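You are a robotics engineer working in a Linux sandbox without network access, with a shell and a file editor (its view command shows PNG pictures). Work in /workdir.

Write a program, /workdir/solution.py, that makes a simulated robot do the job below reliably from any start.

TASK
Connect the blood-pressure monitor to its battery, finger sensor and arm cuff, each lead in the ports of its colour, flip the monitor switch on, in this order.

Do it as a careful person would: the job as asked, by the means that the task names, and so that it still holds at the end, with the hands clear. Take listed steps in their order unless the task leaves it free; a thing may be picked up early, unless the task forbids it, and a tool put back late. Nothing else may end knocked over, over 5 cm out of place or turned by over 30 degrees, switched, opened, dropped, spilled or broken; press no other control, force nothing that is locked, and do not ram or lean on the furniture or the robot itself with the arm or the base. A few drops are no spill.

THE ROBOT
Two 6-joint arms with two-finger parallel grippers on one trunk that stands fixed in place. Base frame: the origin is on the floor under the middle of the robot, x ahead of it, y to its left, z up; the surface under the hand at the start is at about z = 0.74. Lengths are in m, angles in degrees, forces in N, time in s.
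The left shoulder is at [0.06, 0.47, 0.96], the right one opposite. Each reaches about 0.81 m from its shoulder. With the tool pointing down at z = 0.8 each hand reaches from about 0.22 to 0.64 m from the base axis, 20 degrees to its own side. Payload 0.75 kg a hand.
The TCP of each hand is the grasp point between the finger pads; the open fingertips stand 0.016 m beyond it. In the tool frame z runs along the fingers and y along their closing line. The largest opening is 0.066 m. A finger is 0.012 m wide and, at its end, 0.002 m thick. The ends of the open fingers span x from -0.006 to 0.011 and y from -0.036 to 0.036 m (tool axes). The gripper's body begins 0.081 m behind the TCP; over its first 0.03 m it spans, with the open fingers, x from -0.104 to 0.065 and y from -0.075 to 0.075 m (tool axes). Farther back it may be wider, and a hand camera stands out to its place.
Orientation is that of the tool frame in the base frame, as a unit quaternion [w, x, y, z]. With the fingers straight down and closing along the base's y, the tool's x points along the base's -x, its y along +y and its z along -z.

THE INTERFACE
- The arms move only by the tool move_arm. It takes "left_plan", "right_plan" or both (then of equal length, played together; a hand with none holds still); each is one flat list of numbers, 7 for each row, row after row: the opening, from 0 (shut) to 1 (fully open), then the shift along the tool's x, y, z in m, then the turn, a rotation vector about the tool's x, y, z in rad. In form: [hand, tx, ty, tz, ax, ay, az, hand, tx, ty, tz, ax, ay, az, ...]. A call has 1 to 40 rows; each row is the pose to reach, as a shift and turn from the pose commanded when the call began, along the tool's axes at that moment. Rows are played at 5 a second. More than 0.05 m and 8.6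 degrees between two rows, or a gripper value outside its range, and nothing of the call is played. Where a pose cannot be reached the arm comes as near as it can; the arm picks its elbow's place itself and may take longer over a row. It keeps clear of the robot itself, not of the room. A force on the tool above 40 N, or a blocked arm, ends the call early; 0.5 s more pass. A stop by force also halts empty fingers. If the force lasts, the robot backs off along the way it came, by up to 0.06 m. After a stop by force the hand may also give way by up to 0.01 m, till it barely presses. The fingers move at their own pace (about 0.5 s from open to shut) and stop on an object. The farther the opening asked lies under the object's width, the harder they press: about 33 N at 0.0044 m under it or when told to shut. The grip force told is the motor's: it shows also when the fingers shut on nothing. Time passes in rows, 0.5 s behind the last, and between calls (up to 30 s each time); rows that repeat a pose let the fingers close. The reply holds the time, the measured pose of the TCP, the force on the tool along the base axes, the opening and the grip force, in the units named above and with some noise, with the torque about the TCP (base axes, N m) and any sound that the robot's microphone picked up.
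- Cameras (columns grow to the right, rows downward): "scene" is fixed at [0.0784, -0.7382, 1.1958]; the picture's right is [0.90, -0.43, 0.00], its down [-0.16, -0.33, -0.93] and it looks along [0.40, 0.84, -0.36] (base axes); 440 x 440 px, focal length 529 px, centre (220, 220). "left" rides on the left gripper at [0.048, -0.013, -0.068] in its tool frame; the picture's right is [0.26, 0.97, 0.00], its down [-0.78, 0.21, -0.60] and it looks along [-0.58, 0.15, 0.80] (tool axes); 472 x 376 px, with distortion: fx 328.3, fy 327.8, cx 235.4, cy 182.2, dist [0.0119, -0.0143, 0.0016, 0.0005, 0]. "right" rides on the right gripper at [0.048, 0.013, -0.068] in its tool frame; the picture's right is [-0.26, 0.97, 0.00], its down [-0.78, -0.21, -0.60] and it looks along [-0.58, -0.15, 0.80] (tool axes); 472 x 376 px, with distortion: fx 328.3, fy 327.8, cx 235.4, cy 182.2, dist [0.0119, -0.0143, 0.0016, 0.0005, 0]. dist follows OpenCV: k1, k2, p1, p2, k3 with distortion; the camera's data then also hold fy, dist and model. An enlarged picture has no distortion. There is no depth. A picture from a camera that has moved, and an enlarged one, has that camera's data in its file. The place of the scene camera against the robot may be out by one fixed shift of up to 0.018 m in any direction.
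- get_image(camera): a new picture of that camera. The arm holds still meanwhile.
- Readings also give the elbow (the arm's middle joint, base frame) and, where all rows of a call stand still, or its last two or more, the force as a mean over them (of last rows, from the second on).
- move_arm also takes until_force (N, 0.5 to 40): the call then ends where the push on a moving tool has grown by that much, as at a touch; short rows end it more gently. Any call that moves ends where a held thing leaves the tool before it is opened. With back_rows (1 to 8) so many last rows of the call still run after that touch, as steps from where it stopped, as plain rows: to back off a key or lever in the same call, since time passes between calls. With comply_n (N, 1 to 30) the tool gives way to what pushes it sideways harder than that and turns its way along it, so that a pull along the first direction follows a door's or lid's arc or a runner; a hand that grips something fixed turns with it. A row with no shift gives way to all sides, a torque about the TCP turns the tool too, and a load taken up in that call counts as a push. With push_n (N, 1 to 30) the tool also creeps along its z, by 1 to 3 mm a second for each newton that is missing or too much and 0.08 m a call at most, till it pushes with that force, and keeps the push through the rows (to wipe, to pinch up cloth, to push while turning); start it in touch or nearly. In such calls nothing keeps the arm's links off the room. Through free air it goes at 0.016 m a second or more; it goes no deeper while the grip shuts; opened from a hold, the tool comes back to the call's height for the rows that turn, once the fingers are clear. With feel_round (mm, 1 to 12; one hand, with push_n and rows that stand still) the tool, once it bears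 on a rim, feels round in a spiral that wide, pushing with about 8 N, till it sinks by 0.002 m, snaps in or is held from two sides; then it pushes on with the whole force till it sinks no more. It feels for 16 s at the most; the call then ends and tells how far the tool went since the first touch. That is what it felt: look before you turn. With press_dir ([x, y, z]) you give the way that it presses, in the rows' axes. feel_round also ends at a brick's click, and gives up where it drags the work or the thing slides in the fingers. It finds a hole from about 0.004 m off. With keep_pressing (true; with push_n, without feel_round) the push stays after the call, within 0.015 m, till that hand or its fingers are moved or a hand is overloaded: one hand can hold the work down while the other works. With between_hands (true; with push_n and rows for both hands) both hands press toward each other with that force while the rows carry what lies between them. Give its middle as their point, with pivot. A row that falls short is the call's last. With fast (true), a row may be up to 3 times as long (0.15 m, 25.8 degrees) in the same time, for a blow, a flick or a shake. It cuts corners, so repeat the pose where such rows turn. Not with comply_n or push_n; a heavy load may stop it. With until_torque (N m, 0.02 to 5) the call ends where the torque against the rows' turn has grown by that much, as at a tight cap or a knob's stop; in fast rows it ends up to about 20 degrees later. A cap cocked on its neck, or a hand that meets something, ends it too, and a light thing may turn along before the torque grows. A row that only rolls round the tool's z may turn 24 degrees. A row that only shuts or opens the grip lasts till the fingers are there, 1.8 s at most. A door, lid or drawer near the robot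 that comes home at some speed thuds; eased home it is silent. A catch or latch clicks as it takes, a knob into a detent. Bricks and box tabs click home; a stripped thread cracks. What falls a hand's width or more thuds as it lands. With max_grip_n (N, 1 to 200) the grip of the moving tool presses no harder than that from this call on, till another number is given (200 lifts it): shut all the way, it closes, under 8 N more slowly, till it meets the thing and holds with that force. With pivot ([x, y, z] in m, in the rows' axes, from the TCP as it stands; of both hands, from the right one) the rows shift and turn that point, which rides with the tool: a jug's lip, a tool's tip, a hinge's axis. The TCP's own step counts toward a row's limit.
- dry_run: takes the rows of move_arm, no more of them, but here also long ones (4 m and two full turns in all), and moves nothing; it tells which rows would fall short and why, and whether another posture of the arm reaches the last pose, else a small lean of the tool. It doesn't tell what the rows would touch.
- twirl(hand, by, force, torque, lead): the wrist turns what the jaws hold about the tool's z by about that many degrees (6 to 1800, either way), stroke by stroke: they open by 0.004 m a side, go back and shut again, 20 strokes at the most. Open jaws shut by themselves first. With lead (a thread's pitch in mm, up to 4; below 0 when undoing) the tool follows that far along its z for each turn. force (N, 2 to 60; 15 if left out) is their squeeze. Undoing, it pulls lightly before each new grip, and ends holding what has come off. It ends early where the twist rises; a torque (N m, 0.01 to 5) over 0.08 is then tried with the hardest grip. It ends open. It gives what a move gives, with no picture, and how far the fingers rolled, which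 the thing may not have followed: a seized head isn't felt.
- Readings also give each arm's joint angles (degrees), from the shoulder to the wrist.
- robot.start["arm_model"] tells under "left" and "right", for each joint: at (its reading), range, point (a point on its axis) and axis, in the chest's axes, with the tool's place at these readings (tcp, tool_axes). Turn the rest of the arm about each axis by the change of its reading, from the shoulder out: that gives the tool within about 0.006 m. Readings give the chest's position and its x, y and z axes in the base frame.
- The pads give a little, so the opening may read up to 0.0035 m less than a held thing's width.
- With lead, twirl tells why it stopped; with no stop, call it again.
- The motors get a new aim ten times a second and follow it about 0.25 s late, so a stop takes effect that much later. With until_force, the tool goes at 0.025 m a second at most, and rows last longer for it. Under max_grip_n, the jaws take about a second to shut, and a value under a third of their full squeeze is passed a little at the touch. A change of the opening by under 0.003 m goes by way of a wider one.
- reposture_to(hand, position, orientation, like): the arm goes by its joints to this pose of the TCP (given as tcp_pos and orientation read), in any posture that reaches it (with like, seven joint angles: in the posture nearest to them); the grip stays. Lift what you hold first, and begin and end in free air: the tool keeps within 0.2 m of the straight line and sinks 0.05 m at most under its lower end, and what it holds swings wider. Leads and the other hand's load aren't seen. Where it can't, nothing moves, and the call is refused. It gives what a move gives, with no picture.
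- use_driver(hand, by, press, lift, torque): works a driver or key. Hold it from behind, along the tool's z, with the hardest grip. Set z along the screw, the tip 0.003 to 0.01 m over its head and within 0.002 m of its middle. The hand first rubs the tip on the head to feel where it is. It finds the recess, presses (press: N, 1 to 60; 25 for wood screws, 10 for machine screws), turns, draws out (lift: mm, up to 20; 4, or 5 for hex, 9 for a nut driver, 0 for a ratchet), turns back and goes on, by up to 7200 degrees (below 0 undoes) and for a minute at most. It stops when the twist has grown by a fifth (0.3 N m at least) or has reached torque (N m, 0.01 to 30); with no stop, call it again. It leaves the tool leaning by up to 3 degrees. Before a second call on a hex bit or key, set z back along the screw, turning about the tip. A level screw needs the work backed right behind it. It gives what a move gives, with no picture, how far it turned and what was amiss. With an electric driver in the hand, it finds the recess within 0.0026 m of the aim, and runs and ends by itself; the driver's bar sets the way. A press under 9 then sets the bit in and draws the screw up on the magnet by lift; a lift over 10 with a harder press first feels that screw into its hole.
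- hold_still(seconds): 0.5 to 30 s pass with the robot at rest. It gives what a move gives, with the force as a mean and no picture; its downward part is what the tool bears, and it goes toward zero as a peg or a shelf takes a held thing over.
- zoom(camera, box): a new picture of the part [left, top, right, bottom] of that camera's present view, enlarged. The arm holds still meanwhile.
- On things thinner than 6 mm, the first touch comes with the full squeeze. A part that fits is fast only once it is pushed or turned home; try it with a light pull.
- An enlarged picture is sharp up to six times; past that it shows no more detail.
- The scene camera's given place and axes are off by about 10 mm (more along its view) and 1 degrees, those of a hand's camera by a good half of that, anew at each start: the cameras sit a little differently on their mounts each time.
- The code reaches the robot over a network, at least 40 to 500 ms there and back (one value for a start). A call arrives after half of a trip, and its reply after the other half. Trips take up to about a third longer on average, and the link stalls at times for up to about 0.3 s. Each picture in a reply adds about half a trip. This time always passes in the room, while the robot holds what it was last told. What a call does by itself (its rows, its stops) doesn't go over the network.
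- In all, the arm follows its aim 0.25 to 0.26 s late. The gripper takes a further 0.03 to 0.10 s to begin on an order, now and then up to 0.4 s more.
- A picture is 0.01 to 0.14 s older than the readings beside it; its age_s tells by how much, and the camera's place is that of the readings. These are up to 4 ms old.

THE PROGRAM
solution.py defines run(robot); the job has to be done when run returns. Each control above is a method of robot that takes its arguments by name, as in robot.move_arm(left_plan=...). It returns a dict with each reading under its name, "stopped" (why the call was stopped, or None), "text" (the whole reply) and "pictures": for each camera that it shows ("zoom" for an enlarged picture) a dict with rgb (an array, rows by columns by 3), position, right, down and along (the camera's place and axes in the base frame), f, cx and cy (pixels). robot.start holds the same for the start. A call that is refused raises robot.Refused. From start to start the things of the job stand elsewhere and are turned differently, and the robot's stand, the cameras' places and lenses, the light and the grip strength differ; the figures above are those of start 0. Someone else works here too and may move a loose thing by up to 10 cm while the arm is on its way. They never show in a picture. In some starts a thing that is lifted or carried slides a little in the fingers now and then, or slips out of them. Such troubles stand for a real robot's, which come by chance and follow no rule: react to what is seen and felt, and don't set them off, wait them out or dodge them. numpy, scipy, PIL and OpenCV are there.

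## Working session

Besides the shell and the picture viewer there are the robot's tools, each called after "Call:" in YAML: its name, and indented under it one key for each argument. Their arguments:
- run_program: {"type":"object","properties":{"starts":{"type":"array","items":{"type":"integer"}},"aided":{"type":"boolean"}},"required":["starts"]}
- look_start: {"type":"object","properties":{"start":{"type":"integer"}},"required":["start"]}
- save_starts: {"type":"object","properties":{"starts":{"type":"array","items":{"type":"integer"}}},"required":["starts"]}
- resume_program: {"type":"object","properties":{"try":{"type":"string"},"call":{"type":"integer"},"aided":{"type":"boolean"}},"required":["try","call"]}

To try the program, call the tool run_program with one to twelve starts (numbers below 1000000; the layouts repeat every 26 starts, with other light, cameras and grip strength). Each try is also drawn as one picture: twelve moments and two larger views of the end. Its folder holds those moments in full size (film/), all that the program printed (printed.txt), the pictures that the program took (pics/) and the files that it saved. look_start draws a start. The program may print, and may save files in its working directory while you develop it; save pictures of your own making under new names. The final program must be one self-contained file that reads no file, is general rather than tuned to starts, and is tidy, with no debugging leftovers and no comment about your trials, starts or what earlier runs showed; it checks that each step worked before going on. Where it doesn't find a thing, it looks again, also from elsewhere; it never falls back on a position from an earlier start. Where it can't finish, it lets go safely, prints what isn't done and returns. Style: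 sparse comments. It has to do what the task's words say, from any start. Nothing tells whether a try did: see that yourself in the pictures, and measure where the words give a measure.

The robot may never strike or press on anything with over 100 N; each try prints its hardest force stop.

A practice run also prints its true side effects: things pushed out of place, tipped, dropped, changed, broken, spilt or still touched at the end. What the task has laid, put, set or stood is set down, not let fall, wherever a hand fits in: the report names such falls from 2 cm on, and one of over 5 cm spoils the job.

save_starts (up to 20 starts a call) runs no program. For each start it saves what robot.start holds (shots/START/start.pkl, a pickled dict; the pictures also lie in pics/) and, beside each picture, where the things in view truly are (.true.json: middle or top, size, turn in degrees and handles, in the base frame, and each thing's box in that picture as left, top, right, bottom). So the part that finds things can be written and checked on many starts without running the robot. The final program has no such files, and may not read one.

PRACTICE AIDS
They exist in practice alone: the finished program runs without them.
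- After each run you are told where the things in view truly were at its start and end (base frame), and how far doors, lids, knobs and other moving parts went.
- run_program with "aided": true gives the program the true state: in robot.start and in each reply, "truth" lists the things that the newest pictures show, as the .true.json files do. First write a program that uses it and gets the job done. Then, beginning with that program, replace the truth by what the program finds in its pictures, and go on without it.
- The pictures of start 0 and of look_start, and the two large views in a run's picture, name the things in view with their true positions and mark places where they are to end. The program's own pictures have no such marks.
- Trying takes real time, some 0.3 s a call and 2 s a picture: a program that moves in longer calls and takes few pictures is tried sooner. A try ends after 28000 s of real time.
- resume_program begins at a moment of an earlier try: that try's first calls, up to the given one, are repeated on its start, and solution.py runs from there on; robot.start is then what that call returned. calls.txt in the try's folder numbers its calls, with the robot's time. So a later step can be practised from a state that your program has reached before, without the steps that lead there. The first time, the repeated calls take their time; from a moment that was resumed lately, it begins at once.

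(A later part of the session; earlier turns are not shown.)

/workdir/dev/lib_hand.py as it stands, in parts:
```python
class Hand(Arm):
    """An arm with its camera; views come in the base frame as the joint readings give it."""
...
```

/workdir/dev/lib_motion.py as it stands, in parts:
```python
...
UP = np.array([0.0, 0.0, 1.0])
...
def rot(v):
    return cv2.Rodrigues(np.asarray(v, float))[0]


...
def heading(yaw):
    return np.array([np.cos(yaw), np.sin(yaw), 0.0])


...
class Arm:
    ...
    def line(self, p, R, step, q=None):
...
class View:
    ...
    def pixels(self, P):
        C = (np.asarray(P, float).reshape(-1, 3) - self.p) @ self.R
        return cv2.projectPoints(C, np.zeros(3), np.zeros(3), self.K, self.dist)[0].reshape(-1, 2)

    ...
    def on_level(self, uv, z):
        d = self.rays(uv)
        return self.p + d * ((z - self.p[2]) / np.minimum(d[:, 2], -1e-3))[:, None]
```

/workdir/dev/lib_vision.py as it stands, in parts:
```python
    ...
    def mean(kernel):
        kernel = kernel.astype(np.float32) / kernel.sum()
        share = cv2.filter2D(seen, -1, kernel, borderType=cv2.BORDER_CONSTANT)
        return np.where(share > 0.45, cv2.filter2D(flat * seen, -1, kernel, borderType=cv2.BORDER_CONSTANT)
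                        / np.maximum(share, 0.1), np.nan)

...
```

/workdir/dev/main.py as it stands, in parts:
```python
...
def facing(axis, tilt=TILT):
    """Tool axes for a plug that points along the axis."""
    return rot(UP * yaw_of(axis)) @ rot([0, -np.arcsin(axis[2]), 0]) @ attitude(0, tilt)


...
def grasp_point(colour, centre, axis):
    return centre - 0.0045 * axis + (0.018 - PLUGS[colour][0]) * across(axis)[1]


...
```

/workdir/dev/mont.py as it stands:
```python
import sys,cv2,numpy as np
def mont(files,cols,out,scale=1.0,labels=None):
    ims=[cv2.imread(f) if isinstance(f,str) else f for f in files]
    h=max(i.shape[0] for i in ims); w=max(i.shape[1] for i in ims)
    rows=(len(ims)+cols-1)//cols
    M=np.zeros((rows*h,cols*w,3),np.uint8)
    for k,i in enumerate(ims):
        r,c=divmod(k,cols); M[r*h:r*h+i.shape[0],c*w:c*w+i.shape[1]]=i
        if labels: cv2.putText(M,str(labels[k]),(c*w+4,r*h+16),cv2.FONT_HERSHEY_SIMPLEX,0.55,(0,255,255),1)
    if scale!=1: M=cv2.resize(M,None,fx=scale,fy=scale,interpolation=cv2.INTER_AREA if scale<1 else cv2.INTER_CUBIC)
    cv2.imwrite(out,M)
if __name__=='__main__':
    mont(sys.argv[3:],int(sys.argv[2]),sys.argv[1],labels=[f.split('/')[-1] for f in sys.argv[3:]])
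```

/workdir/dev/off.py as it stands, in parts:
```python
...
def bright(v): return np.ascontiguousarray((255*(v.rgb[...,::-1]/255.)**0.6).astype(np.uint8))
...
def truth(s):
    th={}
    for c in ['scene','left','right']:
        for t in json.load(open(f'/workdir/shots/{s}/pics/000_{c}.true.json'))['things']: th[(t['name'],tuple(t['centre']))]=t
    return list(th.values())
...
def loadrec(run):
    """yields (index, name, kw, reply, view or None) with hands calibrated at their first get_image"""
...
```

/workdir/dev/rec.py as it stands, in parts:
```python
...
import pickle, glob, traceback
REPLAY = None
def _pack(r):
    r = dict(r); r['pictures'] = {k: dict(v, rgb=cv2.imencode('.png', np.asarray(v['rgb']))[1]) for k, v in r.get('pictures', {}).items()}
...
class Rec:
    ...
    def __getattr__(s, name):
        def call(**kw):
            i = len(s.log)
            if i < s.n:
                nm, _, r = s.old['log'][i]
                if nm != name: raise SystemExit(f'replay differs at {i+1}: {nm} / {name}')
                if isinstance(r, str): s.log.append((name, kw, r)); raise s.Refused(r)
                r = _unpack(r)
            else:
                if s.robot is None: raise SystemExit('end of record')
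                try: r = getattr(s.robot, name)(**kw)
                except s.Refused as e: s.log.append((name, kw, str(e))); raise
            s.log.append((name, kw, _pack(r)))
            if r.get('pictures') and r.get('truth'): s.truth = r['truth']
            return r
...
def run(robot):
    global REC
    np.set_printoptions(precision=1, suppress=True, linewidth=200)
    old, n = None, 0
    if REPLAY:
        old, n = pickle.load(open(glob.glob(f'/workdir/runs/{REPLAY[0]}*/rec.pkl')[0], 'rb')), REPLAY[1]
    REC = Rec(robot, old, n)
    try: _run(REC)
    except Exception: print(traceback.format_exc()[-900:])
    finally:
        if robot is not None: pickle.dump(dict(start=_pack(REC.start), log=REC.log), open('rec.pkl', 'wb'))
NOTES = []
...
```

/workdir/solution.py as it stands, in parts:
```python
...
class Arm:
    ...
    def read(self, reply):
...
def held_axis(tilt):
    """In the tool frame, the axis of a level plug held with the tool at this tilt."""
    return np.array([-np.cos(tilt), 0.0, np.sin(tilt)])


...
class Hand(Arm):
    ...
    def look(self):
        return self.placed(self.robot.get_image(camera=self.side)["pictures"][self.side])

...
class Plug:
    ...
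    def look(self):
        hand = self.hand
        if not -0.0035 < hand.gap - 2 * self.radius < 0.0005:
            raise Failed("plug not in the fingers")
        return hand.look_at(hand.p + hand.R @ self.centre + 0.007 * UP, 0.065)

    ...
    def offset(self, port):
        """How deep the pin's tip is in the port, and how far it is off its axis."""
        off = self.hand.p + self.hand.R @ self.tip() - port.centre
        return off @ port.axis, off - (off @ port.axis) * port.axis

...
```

View /workdir/dev/m.png

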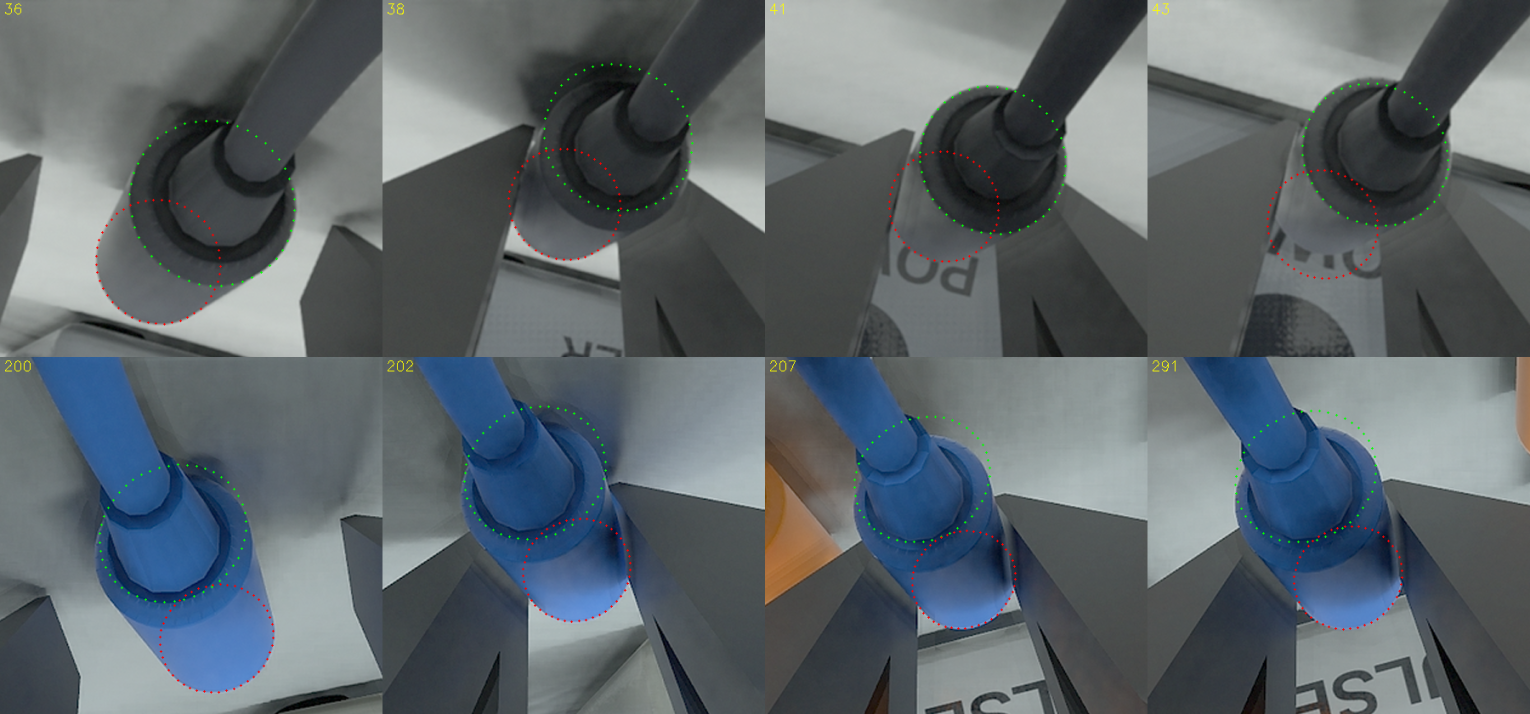

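```bash
cd /workdir/dev; cat > replay.py <<'EOF'
"""offline replay of a run with its own solution.py; usage: g=load('012'); patch; go(g,'012')"""
import glob,sys
def load(run,own=True):
    g={'__name__':'sol'}; f=glob.glob(f'/workdir/runs/{run}*/solution.py')[0] if own else '/workdir/solution.py'
    exec(compile(open(f).read(),f,'exec'),g); return g
def go(g,run,n=10**6):
    import pickle
    g['REPLAY']=(run,min(n,len(pickle.load(open(glob.glob(f'/workdir/runs/{run}*/rec.pkl')[0],'rb'))['log'])))
    try: g['run'](None)
    except SystemExit as e: print(e)
EOF
cat > p1.py <<'EOF'
from replay import *
import numpy as np
g=load('012'); A=g['Arm']; old=A.follow
def follow(self,path,learn=False,**o):
    r=old(self,path,learn,**o); n=len(g['REC'].log)
    if learn and self.side=='right' and (n%4==0 or n>290): print(n,len(path),np.degrees(self.lead_up).round(1),np.degrees(self.lead_down).round(1),np.degrees(self.qc-self.q).round(1),np.degrees(self.q).round())
    return r
A.follow=follow; go(g,'012',305)
EOF
python3 p1.py | tail -32
cat > v1.py <<'EOF'
from off import *
run=sys.argv[1]; Z={i:v for i,n,kw,r,v in loadrec(run) if v}; sel=eval(sys.argv[2])
mont([bright(Z[i]) for i in sel],int(sys.argv[3]) if len(sys.argv)>3 else 4,'m.png',float(sys.argv[4]) if len(sys.argv)>4 else 0.75,labels=sel)
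EOF
python3 v1.py 012 "[113,114,116,117,338,339,342,347,369,370,372,373]" 2>&1 | tail -1; grep -n "get_image\|zoom" ../runs/012_start17/calls.txt | awk '{print $1}' | cut -d: -f1 | tail -14 | tr '\n' ' '
```

```text
204 7 [ 0.1  0.4  0.3 -0.4  0.2  0.6] [-0.2 -2.  -0.9 -0.3 -0.3 -0.2] [ 0.1 -2.   0.4 -0.7 -0.3  0.7] [ 56.  27. 131.  63. -35. -27.]
208 2 [ 0.1 -0.3  0.3 -0.2  0.1  0.3] [-0.2 -2.  -0.9 -0.3 -0.2 -0.1] [ 0.  -0.4 -0.9 -0.2  0.1  0.2] [ 63.  57.  66. 130. -54. -81.]
240 1 [ 0.   0.1  0.6 -0.1  0.   0.1] [-0.2 -2.6 -0.6 -0.3 -0.3 -0.1] [-0.3  0.2  0.7 -0.3 -0.1  0.9] [ 60.  49.  87.  99. -28. -73.]
248 4 [ 0.1 -0.4  0.2  0.3  0.   0. ] [-0.2 -2.7 -0.9 -0.3 -0.2 -0.4] [-0.2 -0.5 -0.9  0.3 -0.2 -0.3] [ 60.  57.  60. 138. -55. -92.]
280 1 [ 0.2 -0.4  0.1 -0.1  0.1  0.3] [-0.2 -2.9 -0.9 -0.3 -0.1 -0.2] [ 0.2 -0.4 -0.9  0.5 -0.1 -0.7] [ 58.  50.  80. 110. -31. -81.]
284 1 [ 0.2 -0.3  0.3 -0.1  0.1  0.1] [-0.4 -3.  -0.9 -0.1 -0.1 -0.2] [-0.4 -0.3  0.3  0.5 -0.  -0.1] [ 59.  52.  79. 108. -31. -79.]
292 3 [ 0.2 -0.6  0.2 -0.   0.1  0.4] [-0.3 -2.9 -0.5 -0.1  0.2 -0. ] [-0.2 -0.7 -0.4  0.   0.3 -0. ] [ 60.  57.  60. 138. -56. -91.]
294 8 [ 0.2 -0.6  0.2 -0.1  0.1  0.4] [-0.2 -3.1 -0.5 -0.1  0.3 -0.1] [-0.2 -3.2 -0.5 -0.1  0.3 -0.1] [ 60.  56.  58. 139. -57. -94.]
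295 1 [ 0.2 -0.6  0.2 -0.1  0.1  0.4] [-0.2 -3.2 -0.4 -0.1  0.3 -0.1] [ 0.1 -3.2 -0.3 -0.3  0.5  0.3] [ 60.  56.  58. 139. -57. -94.]
296 1 [ 0.2 -0.5  0.2 -0.1  0.1  0.4] [-0.2 -3.2 -0.7 -0.1  0.3 -0.1] [-0.2 -0.5 -0.8  0.1 -0.3 -0.2] [ 60.  55.  58. 139. -57. -94.]
297 1 [ 0.2 -0.5  0.2 -0.1  0.1  0.4] [-0.2 -3.  -0.7 -0.1  0.3 -0.1] [ 0.2 -2.9 -0.2 -0.2 -0.1  0.4] [ 60.  55.  58. 139. -56. -94.]
299 2 [ 0.2 -0.4  0.2 -0.1  0.1  0.4] [-0.2 -3.  -1.1 -0.1 -0.1 -0.4] [-0.2 -0.4 -1.3 -0.  -0.2 -0.6] [ 59.  55.  58. 139. -56. -94.]
300 1 [ 0.2 -0.4  0.2 -0.1  0.1  0.4] [-0.2 -3.1 -0.5 -0.1 -0.1 -0.4] [ 0.  -3.1 -0.2 -0.3  0.4  0.5] [ 59.  56.  57. 139. -56. -95.]
301 1 [ 0.2 -0.4  0.3 -0.1  0.1  0.4] [-0.2 -3.1 -0.5 -0.1 -0.1 -0.4] [-0.  -1.7  0.3 -0.1 -0.1 -0.2] [ 59.  56.  58. 139. -56. -94.]
end of record
KeyError: 338
347 349 351 354 356 358 360 362 365 367 369 370 372 373 
```

```bash
cd /workdir/dev; python3 v1.py 012 "[113,114,116,117,339,342,347,351,369,370,372,373]"
```

```text
(no output)
```

View /workdir/dev/m.png

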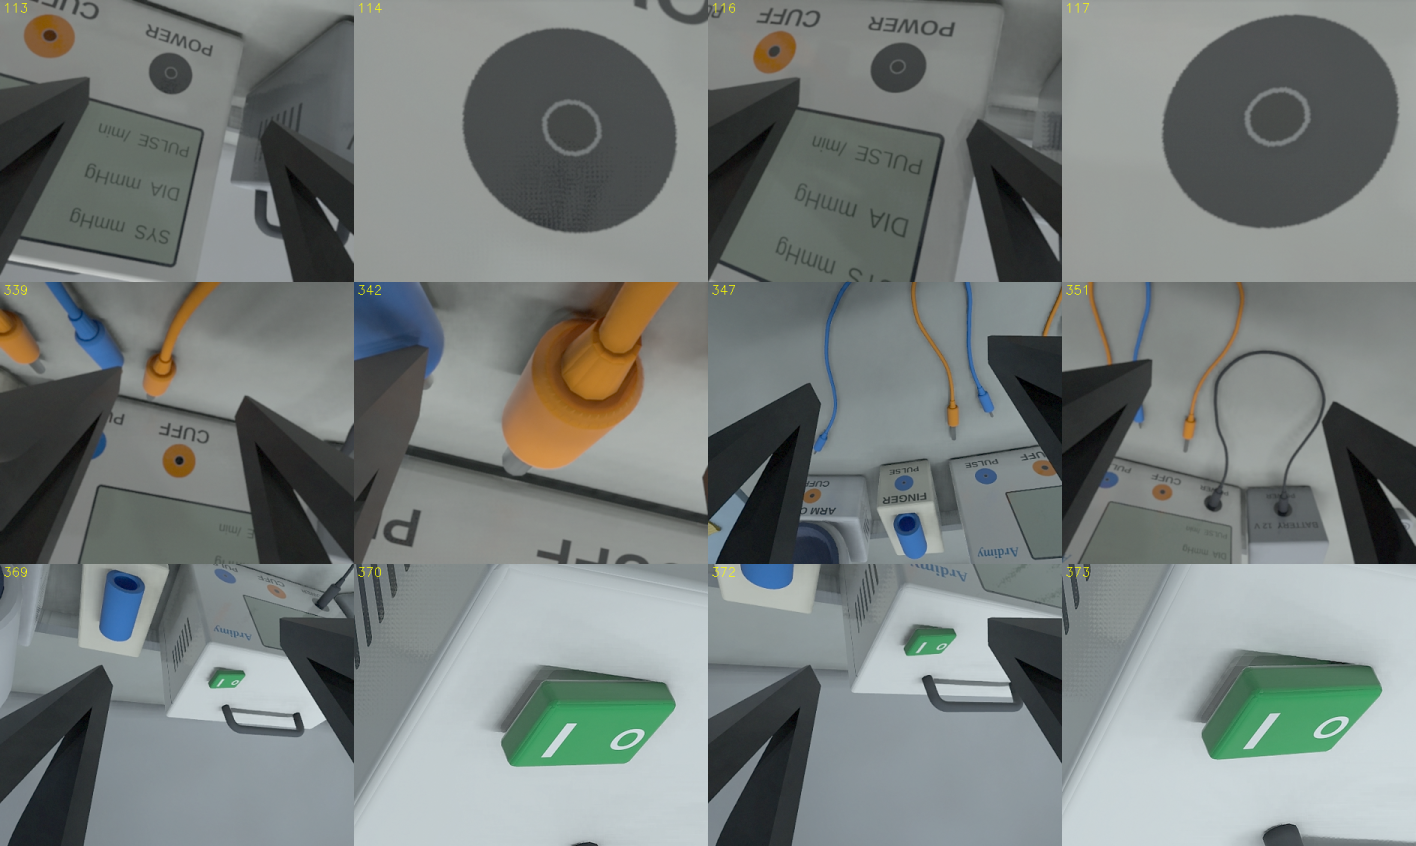

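```bash
cd /workdir/dev; python3 - <<'EOF'
s=open('rec.py').read()
s=s.replace("REPLAY = None\n","REPLAY = HOOK = None\ndef last(cls):\n    import gc\n    return [o for o in gc.get_objects() if isinstance(o, cls)]\n")
s=s.replace("""                if s.robot is None: raise SystemExit('end of record')
""","""                global HOOK
                if HOOK:
                    import sys
                    h, HOOK = HOOK, None
                    f, names = sys._getframe(), {}
                    while f: names = {**f.f_locals, **names}; names.update({type(v).__name__: v for v in f.f_locals.values()}); f = f.f_back
                    h(names); raise RuntimeError('hook done')
                if s.robot is None: raise SystemExit('end of record')
""")
s=s.replace("print(traceback.format_exc()[-900:])","print(traceback.format_exc()[-900:] if 'hook done' not in traceback.format_exc() else '')")
open('rec.py','w').write(s)
EOF
cat > hook.sh <<'EOF'
# usage: hook.sh RUN N hookfile   (old run's own code + fresh rec.py + hook)
cd /workdir; sed '/^# ---- dev only ----/,$d' runs/$1_*/solution.py > solution.py; cat dev/rec.py dev/$3 >> solution.py; echo "REPLAY=('$1',$2)" >> solution.py; python3 -m py_compile solution.py
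EOF
cat > e1.py <<'EOF'
def HOOK(v):
    plug,port=v['Plug'],v['Port']; hand=plug.hand; NOTES.clear()
    print('at',plug.offset(port)[0]*1e3,plug.offset(port)[1]*1e3)
    for k in range(2):
        r=REC.move_arm(left_plan=[0.0]*7*3,push_n=12,feel_round=4,press_dir=held_axis(plug.tilt).tolist()); hand.read(r)
        print(r['time_s'],plug.offset(port)[0]*1e3,plug.offset(port)[1]*1e3,hand.force,[l[:260] for l in r['text'].split('\n') if not l.startswith(('time_s','left_','left j','right','chest'))])
        hand.look(); print([(t['centre'],t['yaw'],t.get('tilt')) for t in REC.truth if t['name'] in('black plug','battery pack')])
EOF
sh hook.sh 012 55 e1.py
```

```text
(no output)
```

Call:
resume_program:
  try: "runs/012_start17"
  call: 55
  aided: true

```text
start 17: the program ran to its end; ended at 94 s after 4 calls; force stops 0; side effects: vm black lead a is still touched; picture: runs/013_start17/film.png
truly, at the start (base frame, m): orange lead middle [0.321, 0.015, 0.743]; orange plug middle [0.462, 0.035, 0.747], turned -94.0 degrees; orange plug middle [0.458, -0.025, 0.747], turned -94.0 degrees; black lead middle [0.262, 0.184, 0.743]; black plug middle [0.388, 0.225, 0.747], turned -85.0 degrees; black plug middle [0.393, 0.166, 0.747], turned -85.0 degrees; blue lead middle [0.32, -0.244, 0.743]; blue plug middle [0.44, -0.183, 0.746], turned -76.0 degrees; blue plug middle [0.454, -0.241, 0.746], turned -76.0 degrees; monitor switch middle [0.552, -0.016, 0.915], turned to -10.0 degrees (shut -10.0, open 10.0); arm cuff middle [0.581, -0.287, 0.854], turned -103.0 degrees; finger sensor middle [0.586, -0.126, 0.798], turned -93.0 degrees; blood-pressure monitor middle [0.588, 0.065, 0.843], turned -94.0 degrees
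truly, at the end (base frame, m): orange lead middle [0.321, 0.015, 0.743]; orange plug middle [0.462, 0.035, 0.747], turned -94.0 degrees; orange plug middle [0.458, -0.025, 0.747], turned -94.0 degrees; black lead middle [0.346, 0.271, 0.752]; black plug middle [0.522, 0.283, 0.785], turned -91.0 degrees; blue lead middle [0.32, -0.244, 0.743]; blue plug middle [0.44, -0.183, 0.746], turned -76.0 degrees; blue plug middle [0.454, -0.241, 0.746], turned -76.0 degrees; monitor switch middle [0.552, -0.016, 0.915], turned to -10.0 degrees (shut -10.0, open 10.0); battery pack middle [0.601, 0.283, 0.808], turned -90.0 degrees; blood-pressure monitor middle [0.588, 0.065, 0.843], turned -94.0 degrees; arm cuff middle [0.581, -0.287, 0.854], turned -103.0 degrees; finger sensor middle [0.586, -0.126, 0.798], turned -93.0 degrees
truly, parts that move: monitor switch turns from -10 (shut) to 10 (open) degrees: -10 at the start, -10 to -10 on the way, -10 at the end
at -3.9448072428306165 [ 0.1  0.4 -0.1]
79.3 7.645749281525493 [0.1 1.5 1.7] [ 1.4 -1.4  2.9] ['the left tool went since the first touch: [0.0051, -0.0002, -0.0002]', 'heard: snap', 'stopped in row 3 (left hand): it sank and bears again, or is held from two sides; the commanded pose is now the measured one']
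[([0.479, 0.285, 0.786], -91.0, 87), ([0.399, 0.163, 0.747], -105.0, 90), ([0.558, 0.282, 0.808], -92.0, 0)]
93.7 51.36896832319874 [ 0.8  6.1 -0.9] [-2.4 -0.1  1.9] ['the left tool went since the first touch: [0.0438, -0.0018, -0.0011]', 'stopped in row 3 (left hand): it sank and bears again, or is held from two sides; the commanded pose is now the measured one']
[([0.522, 0.283, 0.785], -91.0, 90), ([0.403, 0.16, 0.747], -120.0, 90), ([0.601, 0.283, 0.808], -90.0, 0)]
```

```bash
cd /workdir/dev; cat > r3.py <<'EOF'
from off import *
exec(open('main.py').read().split('class Port')[0])
for s in range(26):
    st=pickle.load(open(f'/workdir/shots/{s}/start.pkl','rb'))
    class R: start=st
    L,Rr=Hand(R,'left'),Hand(R,'right'); T={t['name']:t for t in truth(s)}
    if s==0: print(T['monitor switch'])
    m=T['blood-pressure monitor']; n=heading(np.radians(m['yaw']+90)); side=np.cross(UP,n); o=[]
    for h,dy in((L,0),(Rr,-0.072),(L,-0.072)):
        for extra in (0,0.012):
            p=np.r_[m['centre'][:2],0.785]-0.065*n+dy*side+[extra,0,0]
            path=h.line(grasp_point('blue',p-0.013*n,n),facing(n),0.03,h.low)
            o.append('--' if path is None else '%d/%d'%tuple(np.degrees(path[-1][1:3])))
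    print(s,m['centre'][:2],m['yaw']+90,*o)
EOF
python3 r3.py
cat > s1.py <<'EOF'
from off import *
Z={i:v for i,n,kw,r,v in loadrec('012') if v}
def blob(view):
    rgb=cv2.GaussianBlur(view.rgb.astype(np.float32),(0,0),0.7)/view.white
    g=(rgb[...,1]-rgb[...,[0,2]].max(2))/(rgb[...,1]+0.1)
    n,lab,st,ce=cv2.connectedComponentsWithStats((g>0.17).astype(np.uint8)); k=1+st[1:,4].argmax(); print(np.median(g[lab==k]),st[k])
    v,u=np.nonzero(lab==k); return np.c_[u,v].astype(float)
a=np.arange(36)*np.pi/18; U=np.c_[np.cos(a),np.sin(a)]
C=np.array([[i,j,k] for i in(-1,1) for j in(-1,1) for k in(-1,1)])
for i in(370,373):
    v=Z[i]; uv=blob(v); h=(uv@U.T).max(0)+0.5; c0=v.on_level(uv.mean(0)[None],0.917)[0]
    def f(x):
        R=rot(UP*x[3])@rot([x[4],x[8],0]); P=x[:3]+(C*(np.array([x[5],0.016,x[6]])-x[7]))@R.T
        return (v.pixels(P)@U.T).max(0)+x[7]*v.f/np.linalg.norm(x[:3]-v.p)-h
    r=least_squares(f,np.r_[c0,0,0,0.01,0.004,0.001,0],x_scale=[1e-3]*3+[.05]*2+[1e-3]*3+[.05]); x=r.x; print(x[:3]*1e3,np.degrees(x[[3,4,8]]),x[5:8]*1e3,np.std(r.fun))
EOF
python3 s1.py
```

```text
{'name': 'monitor switch', 'centre': [0.57, -0.014, 0.915], 'moves': 'turns', 'axis': [1.0, 0.0, 0.0], 'pivot': [0.57, -0.015, 0.912], 'now': -10.0, 'shut_open': [-10.0, 10.0], 'box': [463, 272, 480, 296]}
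0 [0.6, 0.07] 0.0 49/76 50/73 60/53 61/49 61/51 62/47
1 [0.6, 0.07] 0.0 49/76 50/73 60/53 61/49 60/51 62/47
2 [0.585, 0.065] 1.0 48/77 49/74 56/60 58/57 60/51 62/47
3 [0.585, 0.063] -3.0 46/80 48/78 58/56 60/53 57/58 59/55
4 [0.577, 0.068] -1.0 46/81 47/79 57/59 58/56 57/58 58/55
5 [0.6, 0.07] 0.0 49/76 50/73 60/53 61/49 61/51 62/47
6 [0.585, 0.081] 3.0 47/79 48/76 58/56 60/53 59/54 61/51
7 [0.6, 0.07] 0.0 49/76 50/73 60/53 61/49 61/51 62/47
8 [0.6, 0.07] 0.0 49/76 50/73 60/53 61/49 61/51 62/47
9 [0.583, 0.067] 4.0 49/74 51/71 55/63 56/60 63/46 65/41
10 [0.59, 0.063] 1.0 49/75 50/72 56/60 58/56 62/49 64/45
11 [0.593, 0.078] 0.0 47/80 48/77 60/51 62/48 58/57 60/53
12 [0.6, 0.07] 0.0 48/76 50/73 60/53 62/49 60/51 62/47
13 [0.6, 0.07] 0.0 49/76 50/73 60/53 62/49 61/51 62/47
14 [0.589, 0.083] 3.0 47/79 49/76 59/54 61/51 59/54 61/50
15 [0.6, 0.07] 0.0 49/76 50/73 60/53 61/49 61/51 62/47
16 [0.6, 0.07] 0.0 49/76 50/73 60/53 61/49 61/51 62/47
17 [0.588, 0.065] -4.0 46/81 47/79 60/53 61/49 56/60 58/57
18 [0.6, 0.07] 0.0 49/76 50/73 60/53 61/49 60/51 62/47
19 [0.578, 0.076] 2.0 47/80 48/78 57/59 58/56 58/56 60/53
20 [0.584, 0.055] -5.0 46/80 48/78 58/57 59/53 57/59 58/56
21 [0.588, 0.072] 3.0 49/76 50/73 57/59 58/56 61/49 63/45
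22 [0.6, 0.07] 0.0 48/76 50/73 60/53 62/49 60/51 62/47
23 [0.576, 0.073] -2.0 45/84 46/81 58/55 60/52 55/62 56/60
24 [0.6, 0.07] 0.0 49/76 50/73 60/53 62/49 60/51 62/47
25 [0.6, 0.07] 0.0 49/76 50/73 60/53 61/49 61/51 62/47
0.4756756007842804 [  197   156   232   115 19222]
[570.03  -3.57 923.23] [-0.12 -8.74 -3.62] [10.7   3.6   0.92] 0.5054979441168449
0.46107931117790074 [  187   135   240   126 20845]
[568.09  -6.38 921.72] [-0.12 -8.88 -3.83] [10.7   3.58  0.77] 0.47430278237447915
```

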